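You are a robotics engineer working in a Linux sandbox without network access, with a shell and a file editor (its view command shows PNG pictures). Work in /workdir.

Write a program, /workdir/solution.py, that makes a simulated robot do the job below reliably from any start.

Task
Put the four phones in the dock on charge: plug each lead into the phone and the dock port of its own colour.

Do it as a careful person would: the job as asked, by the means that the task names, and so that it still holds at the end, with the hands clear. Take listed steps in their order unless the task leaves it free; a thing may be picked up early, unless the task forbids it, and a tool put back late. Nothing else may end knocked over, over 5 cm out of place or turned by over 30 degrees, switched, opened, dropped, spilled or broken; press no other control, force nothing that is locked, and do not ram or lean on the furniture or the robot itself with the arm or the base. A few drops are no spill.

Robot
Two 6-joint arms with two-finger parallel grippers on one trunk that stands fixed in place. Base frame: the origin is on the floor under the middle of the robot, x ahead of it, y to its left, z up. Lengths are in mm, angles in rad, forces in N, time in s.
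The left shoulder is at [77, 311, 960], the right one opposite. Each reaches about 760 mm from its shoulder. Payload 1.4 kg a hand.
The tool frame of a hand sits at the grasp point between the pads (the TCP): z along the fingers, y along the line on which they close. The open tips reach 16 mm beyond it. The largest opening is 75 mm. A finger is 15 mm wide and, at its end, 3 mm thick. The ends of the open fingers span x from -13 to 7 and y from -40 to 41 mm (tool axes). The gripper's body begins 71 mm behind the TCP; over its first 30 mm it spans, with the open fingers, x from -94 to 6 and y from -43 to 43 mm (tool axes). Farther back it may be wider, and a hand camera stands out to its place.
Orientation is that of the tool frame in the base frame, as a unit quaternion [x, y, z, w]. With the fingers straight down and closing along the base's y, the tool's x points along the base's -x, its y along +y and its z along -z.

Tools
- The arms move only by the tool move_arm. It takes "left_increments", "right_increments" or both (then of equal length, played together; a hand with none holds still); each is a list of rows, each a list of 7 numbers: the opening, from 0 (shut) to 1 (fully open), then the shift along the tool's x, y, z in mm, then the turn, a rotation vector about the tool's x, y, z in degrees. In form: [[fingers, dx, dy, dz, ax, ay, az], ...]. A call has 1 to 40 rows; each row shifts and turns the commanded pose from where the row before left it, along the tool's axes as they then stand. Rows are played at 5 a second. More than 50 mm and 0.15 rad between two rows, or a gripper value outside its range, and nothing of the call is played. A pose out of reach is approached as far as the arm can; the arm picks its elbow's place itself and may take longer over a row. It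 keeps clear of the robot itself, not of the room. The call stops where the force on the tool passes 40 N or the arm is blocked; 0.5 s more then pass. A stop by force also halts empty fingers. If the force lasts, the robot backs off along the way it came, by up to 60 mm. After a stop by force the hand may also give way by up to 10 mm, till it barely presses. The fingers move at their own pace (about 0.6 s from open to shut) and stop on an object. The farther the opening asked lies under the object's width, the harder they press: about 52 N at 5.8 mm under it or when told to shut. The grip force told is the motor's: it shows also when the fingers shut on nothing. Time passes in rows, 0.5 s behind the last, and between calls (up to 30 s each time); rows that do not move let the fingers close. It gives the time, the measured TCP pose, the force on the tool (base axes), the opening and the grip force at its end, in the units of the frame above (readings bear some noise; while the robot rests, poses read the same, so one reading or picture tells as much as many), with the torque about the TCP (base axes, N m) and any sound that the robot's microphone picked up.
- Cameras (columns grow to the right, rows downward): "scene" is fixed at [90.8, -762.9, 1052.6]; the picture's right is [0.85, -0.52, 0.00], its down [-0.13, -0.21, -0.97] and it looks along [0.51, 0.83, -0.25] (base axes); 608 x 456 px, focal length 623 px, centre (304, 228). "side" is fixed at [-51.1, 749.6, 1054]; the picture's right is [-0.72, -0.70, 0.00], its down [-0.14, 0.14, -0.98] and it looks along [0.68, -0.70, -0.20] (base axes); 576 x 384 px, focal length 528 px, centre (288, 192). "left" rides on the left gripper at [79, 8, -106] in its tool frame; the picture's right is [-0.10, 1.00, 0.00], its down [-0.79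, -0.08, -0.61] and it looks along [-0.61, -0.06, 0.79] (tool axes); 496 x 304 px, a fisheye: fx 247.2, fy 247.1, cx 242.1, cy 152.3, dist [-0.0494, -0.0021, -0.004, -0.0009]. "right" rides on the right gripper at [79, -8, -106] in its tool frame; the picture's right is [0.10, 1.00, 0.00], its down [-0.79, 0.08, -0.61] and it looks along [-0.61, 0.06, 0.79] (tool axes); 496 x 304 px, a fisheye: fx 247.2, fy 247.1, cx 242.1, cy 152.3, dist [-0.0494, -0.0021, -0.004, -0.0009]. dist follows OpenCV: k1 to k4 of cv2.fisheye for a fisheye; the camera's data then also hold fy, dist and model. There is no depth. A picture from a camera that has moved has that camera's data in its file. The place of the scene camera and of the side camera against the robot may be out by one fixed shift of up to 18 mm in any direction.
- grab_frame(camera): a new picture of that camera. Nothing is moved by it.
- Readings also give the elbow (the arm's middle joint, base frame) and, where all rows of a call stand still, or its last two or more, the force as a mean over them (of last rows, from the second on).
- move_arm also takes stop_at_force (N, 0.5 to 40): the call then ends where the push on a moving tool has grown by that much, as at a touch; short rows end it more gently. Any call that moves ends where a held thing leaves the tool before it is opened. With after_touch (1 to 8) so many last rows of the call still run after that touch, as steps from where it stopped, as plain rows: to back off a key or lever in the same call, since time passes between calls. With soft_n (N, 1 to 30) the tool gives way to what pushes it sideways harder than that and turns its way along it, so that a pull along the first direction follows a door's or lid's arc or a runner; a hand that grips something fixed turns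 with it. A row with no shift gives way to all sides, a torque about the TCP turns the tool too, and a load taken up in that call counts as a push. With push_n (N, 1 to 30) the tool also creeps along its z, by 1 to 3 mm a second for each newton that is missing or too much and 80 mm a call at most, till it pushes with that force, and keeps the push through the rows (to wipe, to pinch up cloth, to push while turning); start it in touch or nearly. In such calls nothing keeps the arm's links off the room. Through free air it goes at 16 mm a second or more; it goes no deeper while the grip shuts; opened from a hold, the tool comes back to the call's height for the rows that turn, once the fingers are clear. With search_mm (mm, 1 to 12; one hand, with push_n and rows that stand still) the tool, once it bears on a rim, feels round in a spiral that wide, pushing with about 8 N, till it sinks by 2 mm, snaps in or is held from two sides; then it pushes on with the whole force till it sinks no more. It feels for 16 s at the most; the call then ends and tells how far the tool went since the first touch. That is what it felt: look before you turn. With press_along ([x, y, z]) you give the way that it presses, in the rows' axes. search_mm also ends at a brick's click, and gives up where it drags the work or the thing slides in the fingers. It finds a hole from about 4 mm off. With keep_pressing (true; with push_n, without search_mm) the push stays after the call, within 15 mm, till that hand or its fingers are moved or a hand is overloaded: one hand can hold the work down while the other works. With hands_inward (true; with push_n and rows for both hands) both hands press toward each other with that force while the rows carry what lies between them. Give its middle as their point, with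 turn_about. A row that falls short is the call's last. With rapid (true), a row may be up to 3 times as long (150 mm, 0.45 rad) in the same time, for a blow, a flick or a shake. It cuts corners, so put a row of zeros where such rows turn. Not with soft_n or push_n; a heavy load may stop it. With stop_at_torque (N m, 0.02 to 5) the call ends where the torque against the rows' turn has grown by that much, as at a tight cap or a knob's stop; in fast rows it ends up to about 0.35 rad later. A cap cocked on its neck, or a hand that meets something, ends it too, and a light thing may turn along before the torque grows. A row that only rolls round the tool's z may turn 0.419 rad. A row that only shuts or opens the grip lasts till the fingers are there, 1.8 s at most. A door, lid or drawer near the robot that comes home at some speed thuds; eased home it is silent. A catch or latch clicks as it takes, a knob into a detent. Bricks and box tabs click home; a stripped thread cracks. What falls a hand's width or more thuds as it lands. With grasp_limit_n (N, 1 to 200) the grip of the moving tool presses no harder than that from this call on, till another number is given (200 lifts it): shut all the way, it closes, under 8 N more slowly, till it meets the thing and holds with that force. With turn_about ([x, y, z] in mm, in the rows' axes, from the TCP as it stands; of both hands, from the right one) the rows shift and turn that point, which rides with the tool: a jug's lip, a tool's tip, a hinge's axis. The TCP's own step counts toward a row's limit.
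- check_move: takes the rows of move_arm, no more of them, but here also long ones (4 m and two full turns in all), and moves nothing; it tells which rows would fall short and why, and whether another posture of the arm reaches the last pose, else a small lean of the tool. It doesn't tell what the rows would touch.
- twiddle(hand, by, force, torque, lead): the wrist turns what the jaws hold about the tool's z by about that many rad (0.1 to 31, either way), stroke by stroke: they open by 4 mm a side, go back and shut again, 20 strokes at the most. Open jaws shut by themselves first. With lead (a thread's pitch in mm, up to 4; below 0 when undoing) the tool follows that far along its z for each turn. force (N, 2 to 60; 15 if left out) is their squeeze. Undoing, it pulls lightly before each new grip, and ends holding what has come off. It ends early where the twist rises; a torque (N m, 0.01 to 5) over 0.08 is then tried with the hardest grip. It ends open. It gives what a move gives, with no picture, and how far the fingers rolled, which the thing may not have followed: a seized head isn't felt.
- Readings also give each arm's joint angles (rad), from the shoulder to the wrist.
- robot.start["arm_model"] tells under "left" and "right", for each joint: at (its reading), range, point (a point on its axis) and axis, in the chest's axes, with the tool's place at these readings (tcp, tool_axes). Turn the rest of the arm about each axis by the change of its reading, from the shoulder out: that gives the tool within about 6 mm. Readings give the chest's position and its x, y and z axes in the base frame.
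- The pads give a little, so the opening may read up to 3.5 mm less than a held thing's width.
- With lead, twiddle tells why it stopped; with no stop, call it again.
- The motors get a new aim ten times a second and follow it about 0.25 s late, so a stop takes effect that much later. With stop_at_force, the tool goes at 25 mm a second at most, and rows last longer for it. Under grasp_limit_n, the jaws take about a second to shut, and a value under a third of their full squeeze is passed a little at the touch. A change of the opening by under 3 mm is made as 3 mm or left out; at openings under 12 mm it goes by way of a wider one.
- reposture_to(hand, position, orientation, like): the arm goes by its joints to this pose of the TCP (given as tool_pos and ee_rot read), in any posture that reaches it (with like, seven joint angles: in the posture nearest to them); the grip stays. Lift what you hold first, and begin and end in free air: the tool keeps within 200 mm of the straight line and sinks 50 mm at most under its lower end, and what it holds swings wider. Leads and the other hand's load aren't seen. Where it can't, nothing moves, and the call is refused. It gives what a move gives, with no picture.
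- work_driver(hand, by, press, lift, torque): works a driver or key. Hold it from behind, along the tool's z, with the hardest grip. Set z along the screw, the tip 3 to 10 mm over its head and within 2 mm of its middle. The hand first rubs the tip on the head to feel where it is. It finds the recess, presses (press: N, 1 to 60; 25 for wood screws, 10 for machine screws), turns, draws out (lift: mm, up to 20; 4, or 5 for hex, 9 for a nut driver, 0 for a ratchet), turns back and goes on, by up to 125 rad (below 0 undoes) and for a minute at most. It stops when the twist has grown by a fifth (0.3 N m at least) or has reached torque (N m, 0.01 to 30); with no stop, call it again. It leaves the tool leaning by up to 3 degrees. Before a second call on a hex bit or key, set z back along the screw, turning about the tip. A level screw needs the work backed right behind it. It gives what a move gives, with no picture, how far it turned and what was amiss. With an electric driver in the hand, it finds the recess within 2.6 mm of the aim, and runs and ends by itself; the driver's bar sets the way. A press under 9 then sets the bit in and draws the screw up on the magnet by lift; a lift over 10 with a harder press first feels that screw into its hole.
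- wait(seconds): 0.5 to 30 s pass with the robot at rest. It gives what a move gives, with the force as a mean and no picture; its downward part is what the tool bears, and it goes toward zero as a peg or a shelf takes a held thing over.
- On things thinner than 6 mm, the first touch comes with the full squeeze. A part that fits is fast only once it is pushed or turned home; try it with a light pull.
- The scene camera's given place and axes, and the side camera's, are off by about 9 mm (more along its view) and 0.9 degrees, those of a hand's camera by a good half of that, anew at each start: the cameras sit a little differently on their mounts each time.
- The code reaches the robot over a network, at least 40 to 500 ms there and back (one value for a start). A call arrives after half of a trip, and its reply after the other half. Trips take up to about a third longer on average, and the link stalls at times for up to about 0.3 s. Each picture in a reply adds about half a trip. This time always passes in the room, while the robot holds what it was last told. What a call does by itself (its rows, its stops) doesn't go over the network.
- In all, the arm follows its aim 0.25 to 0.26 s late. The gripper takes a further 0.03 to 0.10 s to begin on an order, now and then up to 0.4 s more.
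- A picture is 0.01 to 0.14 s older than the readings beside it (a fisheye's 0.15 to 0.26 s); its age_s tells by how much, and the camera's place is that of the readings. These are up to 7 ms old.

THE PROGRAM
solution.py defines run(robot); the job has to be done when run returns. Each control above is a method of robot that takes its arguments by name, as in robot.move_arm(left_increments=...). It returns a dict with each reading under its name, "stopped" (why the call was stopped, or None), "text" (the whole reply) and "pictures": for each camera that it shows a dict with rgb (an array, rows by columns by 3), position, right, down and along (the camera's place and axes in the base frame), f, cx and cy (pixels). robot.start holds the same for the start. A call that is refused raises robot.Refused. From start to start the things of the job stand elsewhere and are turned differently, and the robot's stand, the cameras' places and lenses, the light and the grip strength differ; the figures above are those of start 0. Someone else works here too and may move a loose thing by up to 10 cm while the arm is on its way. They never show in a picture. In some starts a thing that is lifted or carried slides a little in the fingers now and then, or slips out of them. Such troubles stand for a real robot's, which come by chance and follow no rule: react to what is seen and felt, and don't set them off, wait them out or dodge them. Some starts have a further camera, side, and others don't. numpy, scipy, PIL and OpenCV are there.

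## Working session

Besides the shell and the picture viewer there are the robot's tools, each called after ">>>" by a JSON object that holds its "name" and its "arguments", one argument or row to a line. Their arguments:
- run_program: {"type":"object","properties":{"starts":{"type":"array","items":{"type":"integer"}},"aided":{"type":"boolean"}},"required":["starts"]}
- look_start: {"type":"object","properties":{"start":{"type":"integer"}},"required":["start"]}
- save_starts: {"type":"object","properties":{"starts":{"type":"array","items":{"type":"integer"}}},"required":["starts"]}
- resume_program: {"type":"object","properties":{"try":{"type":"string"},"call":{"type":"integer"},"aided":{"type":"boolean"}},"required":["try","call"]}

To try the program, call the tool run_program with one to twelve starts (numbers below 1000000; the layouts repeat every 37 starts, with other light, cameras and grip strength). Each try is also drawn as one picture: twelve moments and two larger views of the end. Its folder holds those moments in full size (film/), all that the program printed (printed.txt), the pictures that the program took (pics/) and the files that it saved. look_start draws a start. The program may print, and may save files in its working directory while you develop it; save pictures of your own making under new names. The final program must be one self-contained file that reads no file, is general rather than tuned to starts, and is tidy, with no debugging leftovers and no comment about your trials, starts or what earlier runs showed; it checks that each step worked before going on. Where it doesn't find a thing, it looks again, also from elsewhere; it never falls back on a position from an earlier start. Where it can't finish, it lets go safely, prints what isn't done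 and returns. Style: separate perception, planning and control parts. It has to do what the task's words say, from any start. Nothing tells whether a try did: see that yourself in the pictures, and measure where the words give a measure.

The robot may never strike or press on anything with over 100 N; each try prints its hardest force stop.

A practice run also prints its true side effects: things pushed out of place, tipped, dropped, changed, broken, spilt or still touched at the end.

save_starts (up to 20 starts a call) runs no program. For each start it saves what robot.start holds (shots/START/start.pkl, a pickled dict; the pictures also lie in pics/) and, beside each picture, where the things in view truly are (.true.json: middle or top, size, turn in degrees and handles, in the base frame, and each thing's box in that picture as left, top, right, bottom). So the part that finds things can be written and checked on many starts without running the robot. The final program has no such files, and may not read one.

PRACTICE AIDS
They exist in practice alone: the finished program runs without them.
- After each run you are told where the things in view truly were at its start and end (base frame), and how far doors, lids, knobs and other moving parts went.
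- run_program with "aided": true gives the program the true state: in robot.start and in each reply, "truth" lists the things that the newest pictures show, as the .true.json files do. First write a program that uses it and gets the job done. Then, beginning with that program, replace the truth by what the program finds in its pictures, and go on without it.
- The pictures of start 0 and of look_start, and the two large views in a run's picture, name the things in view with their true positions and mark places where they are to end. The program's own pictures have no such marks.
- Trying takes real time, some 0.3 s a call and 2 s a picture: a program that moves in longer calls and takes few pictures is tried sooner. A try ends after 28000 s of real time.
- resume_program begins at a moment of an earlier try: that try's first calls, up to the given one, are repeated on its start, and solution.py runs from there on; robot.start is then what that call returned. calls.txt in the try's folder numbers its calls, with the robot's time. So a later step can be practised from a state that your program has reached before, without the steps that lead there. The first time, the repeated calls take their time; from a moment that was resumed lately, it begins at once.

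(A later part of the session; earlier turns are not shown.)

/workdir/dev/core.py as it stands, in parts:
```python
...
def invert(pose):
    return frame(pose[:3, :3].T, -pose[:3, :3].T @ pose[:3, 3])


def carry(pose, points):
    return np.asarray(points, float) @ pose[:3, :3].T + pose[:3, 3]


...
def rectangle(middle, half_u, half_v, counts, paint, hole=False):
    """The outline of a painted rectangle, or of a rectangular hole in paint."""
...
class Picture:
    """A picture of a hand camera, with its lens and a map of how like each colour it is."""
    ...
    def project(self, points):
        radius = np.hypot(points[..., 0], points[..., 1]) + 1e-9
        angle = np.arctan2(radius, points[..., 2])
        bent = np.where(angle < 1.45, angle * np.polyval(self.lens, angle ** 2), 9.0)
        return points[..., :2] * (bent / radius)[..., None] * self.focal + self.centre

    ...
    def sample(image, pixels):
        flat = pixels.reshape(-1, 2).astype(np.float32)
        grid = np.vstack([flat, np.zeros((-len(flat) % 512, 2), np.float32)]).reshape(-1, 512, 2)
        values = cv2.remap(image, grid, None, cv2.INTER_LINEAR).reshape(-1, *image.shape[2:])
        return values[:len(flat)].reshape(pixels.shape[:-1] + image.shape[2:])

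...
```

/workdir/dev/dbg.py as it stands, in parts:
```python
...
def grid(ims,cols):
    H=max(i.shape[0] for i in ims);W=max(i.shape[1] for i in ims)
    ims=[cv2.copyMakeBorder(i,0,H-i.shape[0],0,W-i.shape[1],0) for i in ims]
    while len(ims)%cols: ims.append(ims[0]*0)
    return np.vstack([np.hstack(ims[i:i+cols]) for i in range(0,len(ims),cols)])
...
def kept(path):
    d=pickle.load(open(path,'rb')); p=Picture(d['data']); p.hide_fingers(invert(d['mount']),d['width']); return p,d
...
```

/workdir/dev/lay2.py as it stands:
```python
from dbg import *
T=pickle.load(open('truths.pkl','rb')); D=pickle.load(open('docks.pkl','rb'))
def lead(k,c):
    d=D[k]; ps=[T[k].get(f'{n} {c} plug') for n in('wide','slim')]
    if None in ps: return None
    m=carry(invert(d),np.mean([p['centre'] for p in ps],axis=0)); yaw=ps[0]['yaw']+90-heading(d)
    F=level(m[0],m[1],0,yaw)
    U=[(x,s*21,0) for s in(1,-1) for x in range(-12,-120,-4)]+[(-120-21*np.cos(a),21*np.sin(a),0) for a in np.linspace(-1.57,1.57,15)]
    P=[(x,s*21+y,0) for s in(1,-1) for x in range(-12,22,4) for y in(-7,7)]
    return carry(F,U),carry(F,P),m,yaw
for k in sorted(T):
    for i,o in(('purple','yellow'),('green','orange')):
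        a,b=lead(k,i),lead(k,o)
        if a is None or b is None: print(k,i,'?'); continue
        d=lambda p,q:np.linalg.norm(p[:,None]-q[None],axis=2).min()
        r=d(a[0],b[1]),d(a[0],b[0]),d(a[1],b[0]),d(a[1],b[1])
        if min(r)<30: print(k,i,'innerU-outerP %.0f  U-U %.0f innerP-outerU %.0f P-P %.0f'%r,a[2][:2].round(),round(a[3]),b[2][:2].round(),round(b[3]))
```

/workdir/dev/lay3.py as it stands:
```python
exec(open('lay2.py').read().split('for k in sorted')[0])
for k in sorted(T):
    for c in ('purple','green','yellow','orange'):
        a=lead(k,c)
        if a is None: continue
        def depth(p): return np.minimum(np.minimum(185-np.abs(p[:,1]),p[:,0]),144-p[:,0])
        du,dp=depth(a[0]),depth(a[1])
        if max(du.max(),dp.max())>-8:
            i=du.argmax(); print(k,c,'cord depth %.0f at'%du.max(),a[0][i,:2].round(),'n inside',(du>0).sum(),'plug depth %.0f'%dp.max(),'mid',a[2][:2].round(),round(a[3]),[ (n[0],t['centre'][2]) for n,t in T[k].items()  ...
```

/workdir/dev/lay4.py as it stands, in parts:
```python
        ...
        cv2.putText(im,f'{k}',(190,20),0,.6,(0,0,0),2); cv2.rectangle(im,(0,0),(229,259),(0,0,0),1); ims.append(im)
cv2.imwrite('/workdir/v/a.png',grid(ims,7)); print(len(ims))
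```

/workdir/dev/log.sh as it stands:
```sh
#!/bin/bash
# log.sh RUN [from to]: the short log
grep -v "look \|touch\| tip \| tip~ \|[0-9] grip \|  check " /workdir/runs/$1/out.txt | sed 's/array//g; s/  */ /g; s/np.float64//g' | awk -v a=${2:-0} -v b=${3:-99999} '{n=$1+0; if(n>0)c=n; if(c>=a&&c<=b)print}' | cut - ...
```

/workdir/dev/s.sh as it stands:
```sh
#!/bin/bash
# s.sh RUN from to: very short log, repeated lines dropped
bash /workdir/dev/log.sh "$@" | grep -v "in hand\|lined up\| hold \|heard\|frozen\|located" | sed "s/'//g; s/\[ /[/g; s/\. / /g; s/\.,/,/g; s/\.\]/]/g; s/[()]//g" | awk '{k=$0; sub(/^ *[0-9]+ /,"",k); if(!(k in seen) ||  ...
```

```bash
cd /workdir/dev; python3 lay3.py; cd ..; for r in 041_start59:purple 041_start58:green 033_start15:green 041_start51:green 036_start38:green 041_start53:purple 041_start53:green 051_start15:green; do echo $r; grep -m2 "plugs ${r#*:}" runs/${r%:*}/out.txt | sed 's/array//g; s/  */ /g'; done; ls runs | grep "start15\|start22\|start59" | tr '\n' ' '
```

```text
1 green cord depth 0 at [   0. -185.] n inside 1 plug depth -37 mid [  87. -253.] -27 [('y', 771.0), ('p', 771.0), ('g', 771.0)]
14 green cord depth 6 at [ 137. -179.] n inside 18 plug depth -37 mid [ 195. -195.] 5 [('y', 771.0), ('p', 771.0), ('o', 771.0), ('g', 771.0)]
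15 green cord depth 19 at [  99. -166.] n inside 18 plug depth -59 mid [ 219. -206.] -9 [('y', 771.0), ('p', 771.0), ('o', 772.0), ('g', 772.0)]
16 purple cord depth -7 at [  3. 192.] n inside 0 plug depth -31 mid [117. 246.] 16 [('y', 771.0)]
21 green cord depth -1 at [ 144. -186.] n inside 0 plug depth -67 mid [ 227. -195.] 8 []
22 purple cord depth 7 at [ 27. 178.] n inside 8 plug depth -40 mid [132. 255.] 28 [('o', 771.0), ('g', 771.0), ('p', 772.0)]
041_start59:purple
 53 plugs purple [('slim', ([154., 244., 4., 29.]), 0.72, 335), ('wide', ([135., 281., 4., 27.]), 0.84, 319)]
 59 plugs purple [('slim', ([153., 241., 4., 26.]), 0.5, 173), ('wide', ([134., 279., 3., 28.]), 0.91, 169)]
041_start58:green
 324 plugs green [('wide', ([ 239., -172., 4., 8.]), 0.92, 403), ('slim', ([ 246., -214., 4., 13.]), 0.76, 398)]
 327 plugs green [('slim', ([ 245., -214., 3., 6.]), 0.53, 173), ('wide', ([ 241., -172., 2., 8.]), 0.75, 173)]
033_start15:green
 479 plugs green [('wide', ([ 227., -210., 4., -21.]), 0.83, 385), ('slim', ([ 193., -244., 4., -3.]), 0.84, 357)]
 484 plugs green [('slim', ([ 192., -245., 2., -10.]), 0.66, 160), ('wide', ([ 225., -210., 3., -22.]), 0.68, 173)]
041_start51:green
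 665 plugs green [('slim', ([ 204., -199., 4., 18.]), 0.81, 380)]
 668 plugs green [('slim', ([ 206., -200., 4., 14.]), 0.89, 327)]
036_start38:green
 282 plugs green [('wide', ([ 112., -240., 3., -23.]), 0.7, 318), ('slim', ([ 93., -277., 3., -21.]), 0.76, 305)]
 285 plugs green [('slim', ([ 92., -279., 3., -29.]), 0.63, 177), ('wide', ([ 112., -240., 3., -26.]), 0.76, 178)]
041_start53:purple
 53 plugs purple [('slim', ([136., 229., 4., 15.]), 0.72, 330), ('wide', ([124., 270., 4., 14.]), 0.84, 318)]
 56 plugs purple [('slim', ([136., 229., 4., 16.]), 0.91, 175), ('wide', ([124., 271., 4., 16.]), 0.87, 177)]
041_start53:green
 290 plugs green [('wide', ([ 91., -230., 4., -6.]), 0.67, 296), ('slim', ([ 82., -270., 3., -7.]), 0.72, 287)]
 293 plugs green [('slim', ([ 84., -276., 3., -15.]), 0.68, 174), ('wide', ([ 94., -233., 3., -11.]), 0.76, 174)]
051_start15:green
027_start15 028_start15 029_start15 031_start22 033_start15 038_start15 039_start15 041_start59 042_start15 043_start15 044_start15 045_start15 046_start15 047_start15 047_start59 051_start15 052_start15 
```

```bash
cd /workdir; bash dev/s.sh 041_start59 50 420 | cut -c1-170 | head -50; echo; sed 's/array//g; s/  */ /g' runs/047_start59/out.txt | cut -c1-250 | head -30
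```

```text
50 room 0
50 takers llllrrrr
== connect 1 t 40
 53 plugs purple [slim, [154, 244, 4, 29], 0.72, 335, wide, [135, 281, 4, 27], 0.84, 319]
 53 plan grip slim fussy None
 57 plan shift slim fussy [137 235 4 34 -17 -18] 22.0 [97 250 4 34 -17 -18]
 59 plugs purple [slim, [153, 241, 4, 26], 0.5, 173, wide, [134, 279, 3, 28], 0.91, 169]
74 picked slim w 12.2 [0 -1 -0] 0.85, 0.85
83 put down [97.2 250.3 4.1 34.1 -17.2 -17.8]
 88 plugs purple [wide, [130, 288, 4, 27], 0.82, 315, slim, [124, 268, 4, 35], 0.75, 313]
 89 plan shift slim fussy None
 92 plan pull slim fussy [86 242 0 35 -18 -0] 16.0 [-83 175 0 35 -18 -0]
99 pinched 3.5
112 put down [-82.6 174.8 0 35.4 -18 -0 ]
 117 plugs purple [wide, [111, 288, 4, 33], 0.83, 307]
 120 plugs purple [wide, [123, 289, 4, 32], 0.86, 285]
 123 plugs purple [wide, [121, 289, 5, 34], 0.87, 284]
 126 plugs purple [slim, [-38, 203, 4, 70], 0.92, 263, wide, [133, 286, 4, 32], 0.89, 372]
 129 plugs purple [slim, [-37, 204, 4, 72], 0.63, 170]
138 picked slim w 11.7 [-0 -1 0.1] 0.79, 0.79
 139 carry [[-37, 203, 22], [-21, 41, 22], [-21, 41, 33]]
153 TROUBLE in sight_dock the dock is not where it was
166 put down [-60.9 115.5 0 55.5 -30.1 -0.9]
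-- recover
 223 plugs purple [wide, [127, 264, 4, 16], 0.77, 315, slim, [-27, 132, 4, 32], 0.6, 307]
 226 plugs purple []
235 TROUBLE in close_on the grip closed to 6.9 mm on the slim plug
 247 plugs purple [wide, [127, 264, 4, 16], 0.78, 317, slim, [-38, 130, 4, 13], 0.52, 309]
 250 plugs purple [slim, [-23, 131, 3, 11], 0.42, 183]
 281 plugs purple [wide, [127, 264, 4, 17], 0.9, 317, slim, [-36, 127, 4, 12], 0.53, 311]
 306 plugs purple [wide, [127, 264, 4, 17], 0.85, 315, slim, [-40, 128, 4, 9], 0.48, 309]
 350 plugs purple [wide, [127, 264, 4, 16], 0.86, 316, slim, [-42, 128, 4, 8], 0.5, 309]
 355 plan shift slim [-61 126 0 8 -18 0] 22.0 [-76 111 0 8 -18 0]
376 picked slim w 7.1 [0.4 -1 0.1] 0.33, 0.62
393 put down [-76 110.7 0 8.2 -18 0 ]
 398 plugs purple [wide, [108, 258, 4, 26], 0.79, 307]
 401 plugs purple [wide, [108, 258, 4, 25], 0.85, 261]
 404 plugs purple [wide, [107, 257, 4, 27], 0.88, 278]
 407 plugs purple [wide, [107, 259, 4, 26], 0.88, 352]
 410 plugs purple [wide, [107, 258, 3, 24], 0.76, 323]
 413 plugs purple [wide, [108, 257, 4, 28], 0.88, 371, slim, [-57, 209, 4, -10], 0.62, 351]

 look 11 left [-25. 95. 152. -0. -9. 0.] [-6.5 -4.4 0.2 -0.6 -0.2 0.1] (322, 0.91)
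20 located left [485.1 -27.3 716.6 -3.4 0. 0.1 0.6 -0.8 1. -0.5] [ 1.8 -7.7 0.2]
 look 31 right [-31. -93. 165. -1. -3. -0.] [ -2.1 5.6 -13.3 0.8 1.8 1.2] (286, 0.84)
40 located right [476. -34.3 718.5 -4. -0.1 -0. 0.8 1.1 -0.2 -0.8] [ 0.2 -5. 2.3]
frozen job042 at call 42
 46 plugs purple [('slim', ([155., 243., 4., 27.]), 0.83, 292), ('wide', ([136., 279., 3., 26.]), 0.77, 275)]
{'purple': ([556.0, 178.0, 722.0], None), 'wide': ([625.0, 232.0, 724.0], -66.0), 'slim': ([643.0, 194.0, 724.0], -66.0), 'orange': ([544.0, -160.0, 771.0], -94.0), 'yellow': ([561.0, 85.0, 772.0], -94.0), 'charging': ([556.0, -37.0, 749.0], -94.0)}
clear 0.2810766388900561 [ 51.3 208.8 70.6]
True
52 [ 58.5 182.8 27.5 3.7 -8.3 -26. ] [-0. -6. -0.] [-3.7 9.3 3.9] {'purple': ([556.0, 178.0, 722.0], None), 'wide': ([625.0, 232.0, 724.0], -66.0), 'slim': ([643.0, 194.0, 724.0], -66.0), 'orange': ([544.0, -160.0, 771.0], -94.0), 'yellow': ([561.0, 
54 [ 59. 182.8 25.9 3.6 -8.5 -25.5] [-0. -6. -0.] [3.9 8.6 1.1] {'purple': ([556.0, 178.0, 722.0], None), 'wide': ([625.0, 232.0, 724.0], -66.0), 'slim': ([643.0, 194.0, 724.0], -66.0), 'orange': ([544.0, -160.0, 771.0], -94.0), 'yellow': ([561.0, 85
56 [ 58.7 181.6 26.4 3.7 -8.6 -25.5] [-0. -8. -0.] [ 5.8 10.1 2.1] {'purple': ([556.0, 178.0, 722.0], None), 'wide': ([625.0, 232.0, 724.0], -66.0), 'slim': ([643.0, 194.0, 724.0], -66.0), 'orange': ([544.0, -160.0, 771.0], -94.0), 'yellow': ([561.0,
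58 [ 58.6 180.7 26.6 3.3 -8.8 -25.4] [ -0. -10. -0.] [-1.6 14.4 1.5] {'purple': ([556.0, 178.0, 722.0], None), 'wide': ([625.0, 232.0, 724.0], -66.0), 'slim': ([643.0, 194.0, 724.0], -66.0), 'orange': ([544.0, -160.0, 771.0], -94.0), 'yellow': ([561.
60 [ 58.2 179.8 26.6 3.5 -8.8 -25.5] [ -0. -12. -0.] [-2.4 15.4 2.3] {'purple': ([556.0, 178.0, 722.0], None), 'wide': ([625.0, 232.0, 724.0], -66.0), 'slim': ([643.0, 194.0, 724.0], -66.0), 'orange': ([544.0, -160.0, 771.0], -94.0), 'yellow': ([561.
62 [ 58. 178.2 27. 3.5 -8.8 -25.7] [ -0. -14. -0.] [ 5.7 16.1 1.6] {'purple': ([556.0, 178.0, 722.0], None), 'wide': ([625.0, 232.0, 724.0], -66.0), 'slim': ([643.0, 194.0, 724.0], -66.0), 'orange': ([544.0, -160.0, 771.0], -94.0), 'yellow': ([561.0,
64 [ 58.1 177.9 27.2 3.3 -8.8 -25.6] [ -0. -14. -0.] [ 1.3 17.8 1.2] {'purple': ([556.0, 178.0, 722.0], None), 'wide': ([625.0, 232.0, 724.0], -66.0), 'slim': ([643.0, 194.0, 724.0], -66.0), 'orange': ([544.0, -160.0, 771.0], -94.0), 'yellow': ([561.
66 [ 57.9 177.3 26.9 3.4 -8.6 -25.6] [ -0. -16. -0.] [ 0.7 19.2 2.3] {'purple': ([556.0, 178.0, 722.0], None), 'wide': ([625.0, 232.0, 724.0], -66.0), 'slim': ([643.0, 194.0, 724.0], -66.0), 'orange': ([544.0, -160.0, 771.0], -94.0), 'yellow': ([561.
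68 [ 57.5 176.2 26.9 3.4 -8.8 -25.7] [ -0. -18. -0.] [ 5.1 21.9 2.8] {'purple': ([556.0, 178.0, 722.0], None), 'wide': ([625.0, 232.0, 724.0], -66.0), 'slim': ([643.0, 194.0, 724.0], -66.0), 'orange': ([544.0, -160.0, 771.0], -94.0), 'yellow': ([561.
70 [ 57.3 175.1 27.2 3.3 -8.5 -25.8] [ -0. -20. -0.] [-2.9 24.3 2.7] {'purple': ([556.0, 178.0, 722.0], None), 'wide': ([625.0, 232.0, 724.0], -66.0), 'slim': ([643.0, 194.0, 724.0], -66.0), 'orange': ([544.0, -160.0, 771.0], -94.0), 'yellow': ([561.
72 [ 56. 163.8 28.6 3.4 -8.4 -27.3] [ -0. -22. -0.] [ 2.6 21.3 -0.5] {'purple': ([556.0, 178.0, 722.0], None), 'wide': ([625.0, 232.0, 724.0], -66.0), 'slim': ([643.0, 194.0, 724.0], -66.0), 'orange': ([544.0, -160.0, 771.0], -94.0), 'yellow': ([559.
74 [ 56. 160.8 29.5 3.6 -8. -27.6] [ -0. -22. -0.] [-5.2 22.9 -0.1] {'purple': ([556.0, 178.0, 722.0], None), 'wide': ([625.0, 232.0, 724.0], -66.0), 'slim': ([643.0, 194.0, 724.0], -66.0), 'orange': ([544.0, -160.0, 771.0], -94.0), 'yellow': ([559.0
 look 81 left [ 51. 293. 116. -1. -11. -1.] [-2.4 12.2 4.4 0.7 0.1 0.5] (115, 0.85)
 81 plugs purple [('wide', ([135., 291., 4., 24.]), 0.71, 281), ('slim', ([154., 255., 4., 26.]), 0.69, 298)]
{'purple': ([556.0, 178.0, 722.0], None), 'wide': ([625.0, 232.0, 724.0], -66.0), 'slim': ([643.0, 194.0, 724.0], -66.0), 'orange': ([544.0, -176.0, 771.0], -93.0), 'yellow': ([559.0, 69.0, 771.0], -93.0), 'charging': ([555.0, -53.0, 748.0], -93.0)}
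```

```bash
cd /workdir/dev; cat > top.py <<'E'
"""top.py out RUN:call:side ... : bench seen from above beside the dock"""
from dbg import *
ims=[]
for a in sys.argv[2:]:
    run,n,s=a.split(':'); s=int(s)
    f=sorted(glob.glob(f'/workdir/runs/{run}/[0-9]*_*t.pkl'),key=lambda f:abs(int(f.split('/')[-1].split('_')[0])-int(n)+.1))[0]
    p,d=kept(f); cam=d['hand']@d['mount']
    y,x=np.meshgrid(np.arange(130,430,.6),np.arange(280,-110,-.6))
    uv=p.project(carry(invert(cam),np.dstack([x,s*y,0*x+2])))
    im=(255*(Picture.sample(p.rgb,uv).clip(0,255)/255)**.8).astype(np.uint8)[...,::-1].copy()
    cv2.rectangle(im,(-5,int((280-144)/.6)),(int(55/.6),int(280/.6)),(0,0,255),1)
    cv2.putText(im,f'{run} {n}',(3,20),0,.55,(0,0,255),2); ims.append(im)
cv2.imwrite('/workdir/v/'+sys.argv[1],grid(ims,min(3,len(ims))))
E
ls ../runs/052_start15/*.pkl ../runs/051_start15/*right.pkl | tr '\n' ' '; python3 top.py a.png 051_start15:46:-1 052_start15:121:-1
```

```text
../runs/051_start15/031_right.pkl ../runs/051_start15/034_right.pkl ../runs/051_start15/037_right.pkl ../runs/051_start15/040_right.pkl ../runs/051_start15/045_right.pkl ../runs/051_start15/048_right.pkl ../runs/051_start15/051_right.pkl ../runs/051_start15/054_right.pkl ../runs/051_start15/057_right.pkl ../runs/051_start15/062_right.pkl ../runs/052_start15/044_right.pkl ../runs/052_start15/048_right.pkl ../runs/052_start15/065_right.pkl ../runs/052_start15/121_right.pkl 
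```

View /workdir/v/a.png

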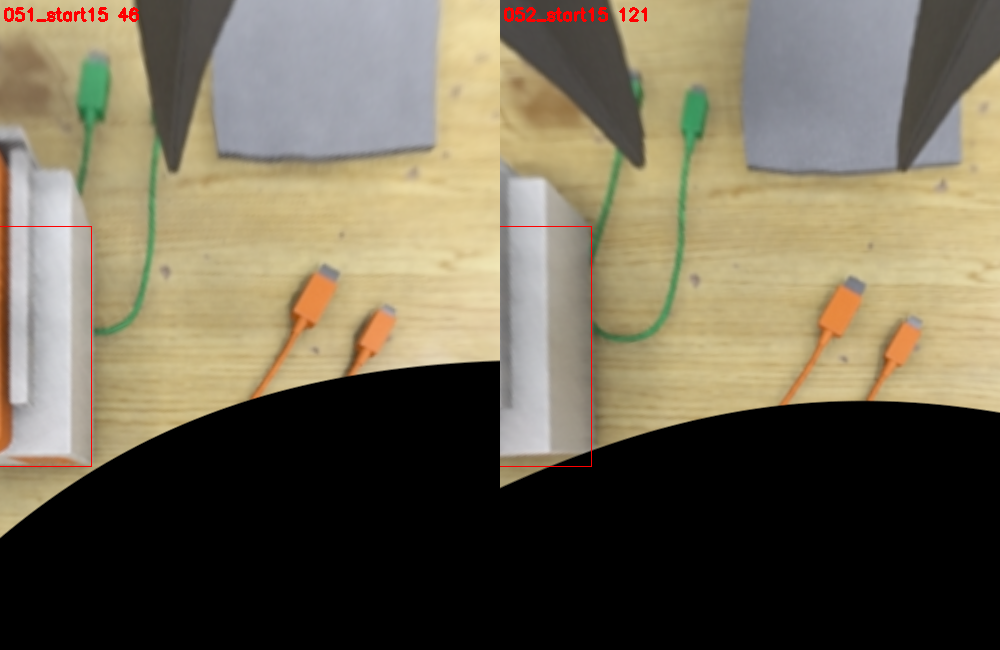

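```bash
cd /workdir; wc -l src/*; cat src/a_head.py src/c_model.py
```

```text
  149 src/a_head.py
  488 src/b_perception.py
  142 src/c_model.py
  333 src/d_planning.py
  479 src/e_control.py
  279 src/f_job.py
 1870 total
"""Put the four phones in the dock on charge.

Each lead goes with its wide plug into the dock port of its colour and with its slim plug
into the phone of its colour. All fine work is guided by the hand cameras.

Lengths are in mm, forces in N and turns in degrees (joint angles in rad). Unless said
otherwise, poses are in the dock frame: its origin lies on the bench under the middle of the
dock's front, x points into the dock, y to the left and z up.
"""
import contextlib
import copy
import functools
import itertools
import re
from collections import namedtuple

import cv2
import numpy as np
from scipy.ndimage import gaussian_filter1d, maximum_filter
from scipy.optimize import least_squares
from scipy.spatial.transform import Rotation

# ======================================================================================
# Shapes of the things and of the hand
# ======================================================================================

# The body of a plug and the length of its metal tip.
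PlugShape = namedtuple("PlugShape", "name length width height tip")
WIDE = PlugShape("wide", 26.0, 16.0, 9.0, 9.0)
SLIM = PlugShape("slim", 23.0, 13.0, 8.0, 7.0)
PLUG_ROUNDING = 1.0

COLOURS = ("yellow", "purple", "green", "orange")
BENCH_HEIGHT = 720.0
DOCK_DEPTH, DOCK_HALF_WIDTH, DOCK_TOP = 144.0, 185.0, 58.0
# Lowest and highest corners of the dock's body and of the phones on it.
DOCK_BOXES = [((0, -DOCK_HALF_WIDTH, 0), (DOCK_DEPTH, DOCK_HALF_WIDTH, 44)), ((0, -170, 0), (DOCK_DEPTH, 170, DOCK_TOP))]
RAILS_Y, RAIL_TOP = (164.0, 82.0, 0.0, -82.0, -164.0), 54.0
DOCK_PORTS_Y, DOCK_PORT_Z = (164.0, 82.0, -82.0, -164.0), 22.0
PHONE_PORTS_Y, PHONE_PORT_Z = (123.0, 41.0, -41.0, -123.0), 51.0

FULL_OPENING = 75.0
# The corner of the fingertips on the camera's side, in the tool frame. A "hand pose" has its
# origin there and the tool's axes.
TIP_CORNER = np.array([7.0, 0.0, 16.0])
# Sections of a finger in the hand frame: z, x of its far edge, thickness.
FINGER_SECTIONS = np.array([[0, -11, 3], [-16, -23, 6], [-36, -42, 17], [-56, -67, 29], [-74, -101, 38]], float)

X_AXIS, Y_AXIS, Z_AXIS = np.eye(3)


class Trouble(Exception):
    """A step did not work out."""


# ======================================================================================
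# Geometry
# ======================================================================================

def frame(rotation=None, origin=(0.0, 0.0, 0.0)):
    pose = np.eye(4)
    if rotation is not None:
        pose[:3, :3] = rotation
    pose[:3, 3] = origin
    return pose


def invert(pose):
    return frame(pose[:3, :3].T, -pose[:3, :3].T @ pose[:3, 3])


def carry(pose, points):
    return np.asarray(points, float) @ pose[:3, :3].T + pose[:3, 3]


def twist(vector):
    """The pose of a shift and a rotation vector."""
    return frame(cv2.Rodrigues(np.radians(np.asarray(vector[3:], float)))[0], vector[:3])


def untwist(pose):
    return np.r_[pose[:3, 3], Rotation.from_matrix(pose[:3, :3]).as_rotvec(degrees=True)]


def level(x, y, z, yaw=0.0):
    return twist([x, y, z, 0, 0, yaw])


def shifted(pose, by):
    return frame(pose[:3, :3], pose[:3, 3] + by)


def apart(pose, other):
    return float(np.linalg.norm(pose[:3, 3] - other[:3, 3]))


def heading(pose):
    """The yaw of a plug or of a hand, read from its y axis."""
    return float(np.degrees(np.arctan2(-pose[0, 1], pose[1, 1])))


def bearing(start, end):
    """The yaw of the way from one point to another."""
    return float(np.degrees(np.arctan2(end[1] - start[1], end[0] - start[0])))


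def at_height(pose, height):
    return shifted(pose, (0, 0, height - pose[2, 3]))


def flat(pose, height=0.0):
    """A level pose with the place and the heading of this one."""
    return level(*pose[:2, 3], height, heading(pose))


def hand_at(site, tilt, roll=0.0):
    """Fingers down at a level site, leaning back by tilt so that the camera looks along its x."""
    return site @ twist([0, 0, 0, roll, 0, 0]) @ twist([0, 0, 0, 0, 180 - tilt, 0])


def hand_pose(point, yaw, tilt):
    return hand_at(level(*point, yaw), tilt)


def unit(vectors):
    return vectors / (np.linalg.norm(vectors, axis=-1, keepdims=True) + 1e-9)


def rotation_of(columns):
    u, _, vt = np.linalg.svd(np.array(columns, float).T)
    return u @ vt


def in_sight(points, eye, boxes):
    """Which points can be seen from eye past the boxes."""
    seen = np.ones(points.shape[:-1], bool)
    for low, high in boxes:
        near, far = ((np.asarray(corner) + margin - eye) / (points - eye + 1e-9) for corner, margin in ((low, -2), (high, 2)))
        seen &= np.minimum(near, far).max(axis=-1) > np.minimum(1, np.maximum(near, far).min(axis=-1))
    return seen


def port_pose(slot, shape):
    """The pose of a plug that is home in its port."""
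    if shape is WIDE:
        return level(0, DOCK_PORTS_Y[slot], DOCK_PORT_Z)
    return level(0, PHONE_PORTS_Y[slot], PHONE_PORT_Z)


# ======================================================================================
# Models of an arm and of the dock
# ======================================================================================

class Chain:
    """An arm's kinematics as its motors read them: joint angles to hand pose in the base frame."""

    JOINTS = [0, 1, 3, 4, 5, 6]
    STIFFNESS = np.array([280.0, 300.0, 300.0, 15.0, 11.0, 10.0]) * 1000  # N mm / rad

    def __init__(self, start, side):
        model = start["arm_model"][side]
        chest = np.array(start["chest position"])
        self.rest = np.array(model["at"])[self.JOINTS]
        self.limits = np.array(model["range"])[self.JOINTS]
        self.points = np.array(model["point"])[self.JOINTS] + chest
        self.axes = unit(np.array(model["axis"])[self.JOINTS])
        self.hand = frame(rotation_of(model["tool_axes"]), model["tcp"] + chest) @ frame(origin=TIP_CORNER)

    def forward(self, angles):
        """The hand pose and its Jacobian."""
        pose, points, axes = np.eye(4), [], []
        for point, axis, angle in zip(self.points, self.axes, angles - self.rest):
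            points.append(carry(pose, point))
            axes.append(pose[:3, :3] @ axis)
            turn = cv2.Rodrigues(axis * angle)[0]
            pose = pose @ frame(turn, point - turn @ point)
        pose = pose @ self.hand
        return pose, np.c_[np.cross(axes, pose[:3, 3] - points), axes].T

    def inverse(self, target, angles, offsets=0.0):
        """The joint angles for a hand pose, found from angles near them, and by how much they miss it."""
        lever = np.repeat([1.0, 200.0], 3)
        for _ in range(30):
            pose, jacobian = self.forward(angles + offsets)
            turn = cv2.Rodrigues(target[:3, :3] @ pose[:3, :3].T)[0].ravel()
            miss = np.r_[target[:3, 3] - pose[:3, 3], turn] * lever
            if np.linalg.norm(miss) < 0.003:
                break
            jacobian *= lever[:, None]
            step = np.linalg.solve(jacobian.T @ jacobian + 4 * np.eye(6), jacobian.T @ miss)
            angles = np.clip(angles + step * min(1.0, 0.4 / np.abs(step).max()), *self.limits.T)
        return angles, np.linalg.norm(miss)


class Calibration:
    """Where the hand truly is against the dock, given the joint readings: a Kalman filter.

    Its state is the dock's place and yaw in the base frame, the offsets of the joints, the
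    offset of the hand, and a passing offset of the hand that fades as the arm moves on.
    """

    DOCK, JOINTS, HAND, PASSING = slice(0, 4), slice(4, 10), slice(10, 16), slice(16, 22)
    PASSING_SPREAD = np.repeat([1.5, 0.6], 3)

    def __init__(self, chain, dock):
        self.chain = chain
        self.state = np.r_[dock[:3, 3], heading(dock), np.zeros(18)]
        spread = np.r_[30, 30, 10, 8, 1.5, 1.5, 1.5, 4, 4, 4, 3, 3, 3, 1, 1, 1, self.PASSING_SPREAD]
        self.covariance = np.diag(spread ** 2.0)

    @property
    def dock(self):
        return level(*self.state[self.DOCK])

    def hand(self, angles, state=None):
        state = self.state if state is None else state
        arm = self.chain.forward(angles + np.radians(state[self.JOINTS]))[0]
        return invert(level(*state[self.DOCK])) @ arm @ twist(state[self.HAND] + state[self.PASSING])

    def angles(self, hand, near):
        """The readings at which the hand has this pose, and by how much they miss it."""
        target = self.dock @ hand @ invert(twist(self.state[self.HAND] + self.state[self.PASSING]))
        return self.chain.inverse(target, near, np.radians(self.state[self.JOINTS]))

    def slopes(self, angles):
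        back = invert(self.hand(angles))
        return np.stack([untwist(back @ self.hand(angles, self.state + 0.01 * step)) / 0.01
                         for step in np.eye(len(self.state))], axis=1)

    def doubt(self, angles):
        """The covariance of the hand's pose, in its own axes."""
        slopes = self.slopes(angles)
        return slopes @ self.covariance @ slopes.T

    def travel(self, distance):
        fading = np.ones(len(self.state))
        fading[self.PASSING] = np.exp(-distance / 200)
        self.state *= fading
        self.covariance *= np.outer(fading, fading)
        self.covariance[self.PASSING, self.PASSING] += np.diag((1 - fading[self.PASSING] ** 2) * self.PASSING_SPREAD ** 2)

    def loosen(self, play):
        """Allow for the hand to have given way by about this much, unseen by the motors."""
        self.covariance[self.PASSING, self.PASSING] += np.diag(np.repeat([play, play / 3], 3) ** 2)

    def loosen_dock(self, play):
        """Allow for the dock to have slid by about this much."""
        self.covariance[self.DOCK, self.DOCK] += np.diag([play, play, 0, play / 3]) ** 2

    def absorb(self, angles, hand, information):
        """Take in a measured pose of the hand, with the information in it (in the hand's axes)."""
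        before = self.state.copy()
        for _ in range(2):
            slopes = self.slopes(angles)
            surprise = untwist(invert(self.hand(angles)) @ hand) + slopes @ (self.state - before)
            shared = self.covariance @ slopes.T
            gain = shared @ np.linalg.solve(np.eye(6) + information @ slopes @ shared, information)
            self.state = before + gain @ surprise
        self.covariance -= gain @ shared.T
        self.covariance = (self.covariance + self.covariance.T) / 2


class Dock:
    """What both arms know of the dock: its slots' colours, the ports that may hold a plug, and
    those whose plug has been pressed home."""

    def __init__(self):
        self.paints = None
        self.occupied, self.latched = set(), set()
        self.snaps, self.popped = 0, False

    def hear(self, reply):
        """A plug snaps when it goes home and pops when it is pulled out."""
        words = re.findall("[a-z]+", reply["text"])
        self.snaps += "snap" in words
        if "pop" in words:
            self.latched.clear()
            self.popped = True

    def plug_boxes(self, cord=10, but=None):
        """The room that the plugged plugs take, with so much of their cords."""
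        boxes = []
        for slot, shape in self.occupied - {but}:
            port, half = port_pose(slot, shape)[:3, 3], np.array([0, shape.width, shape.height]) / 2
            boxes.append((port - half - (shape.length + cord) * X_AXIS, port + half))
        return boxes

    def boxes(self):
        return DOCK_BOXES + self.plug_boxes()
```

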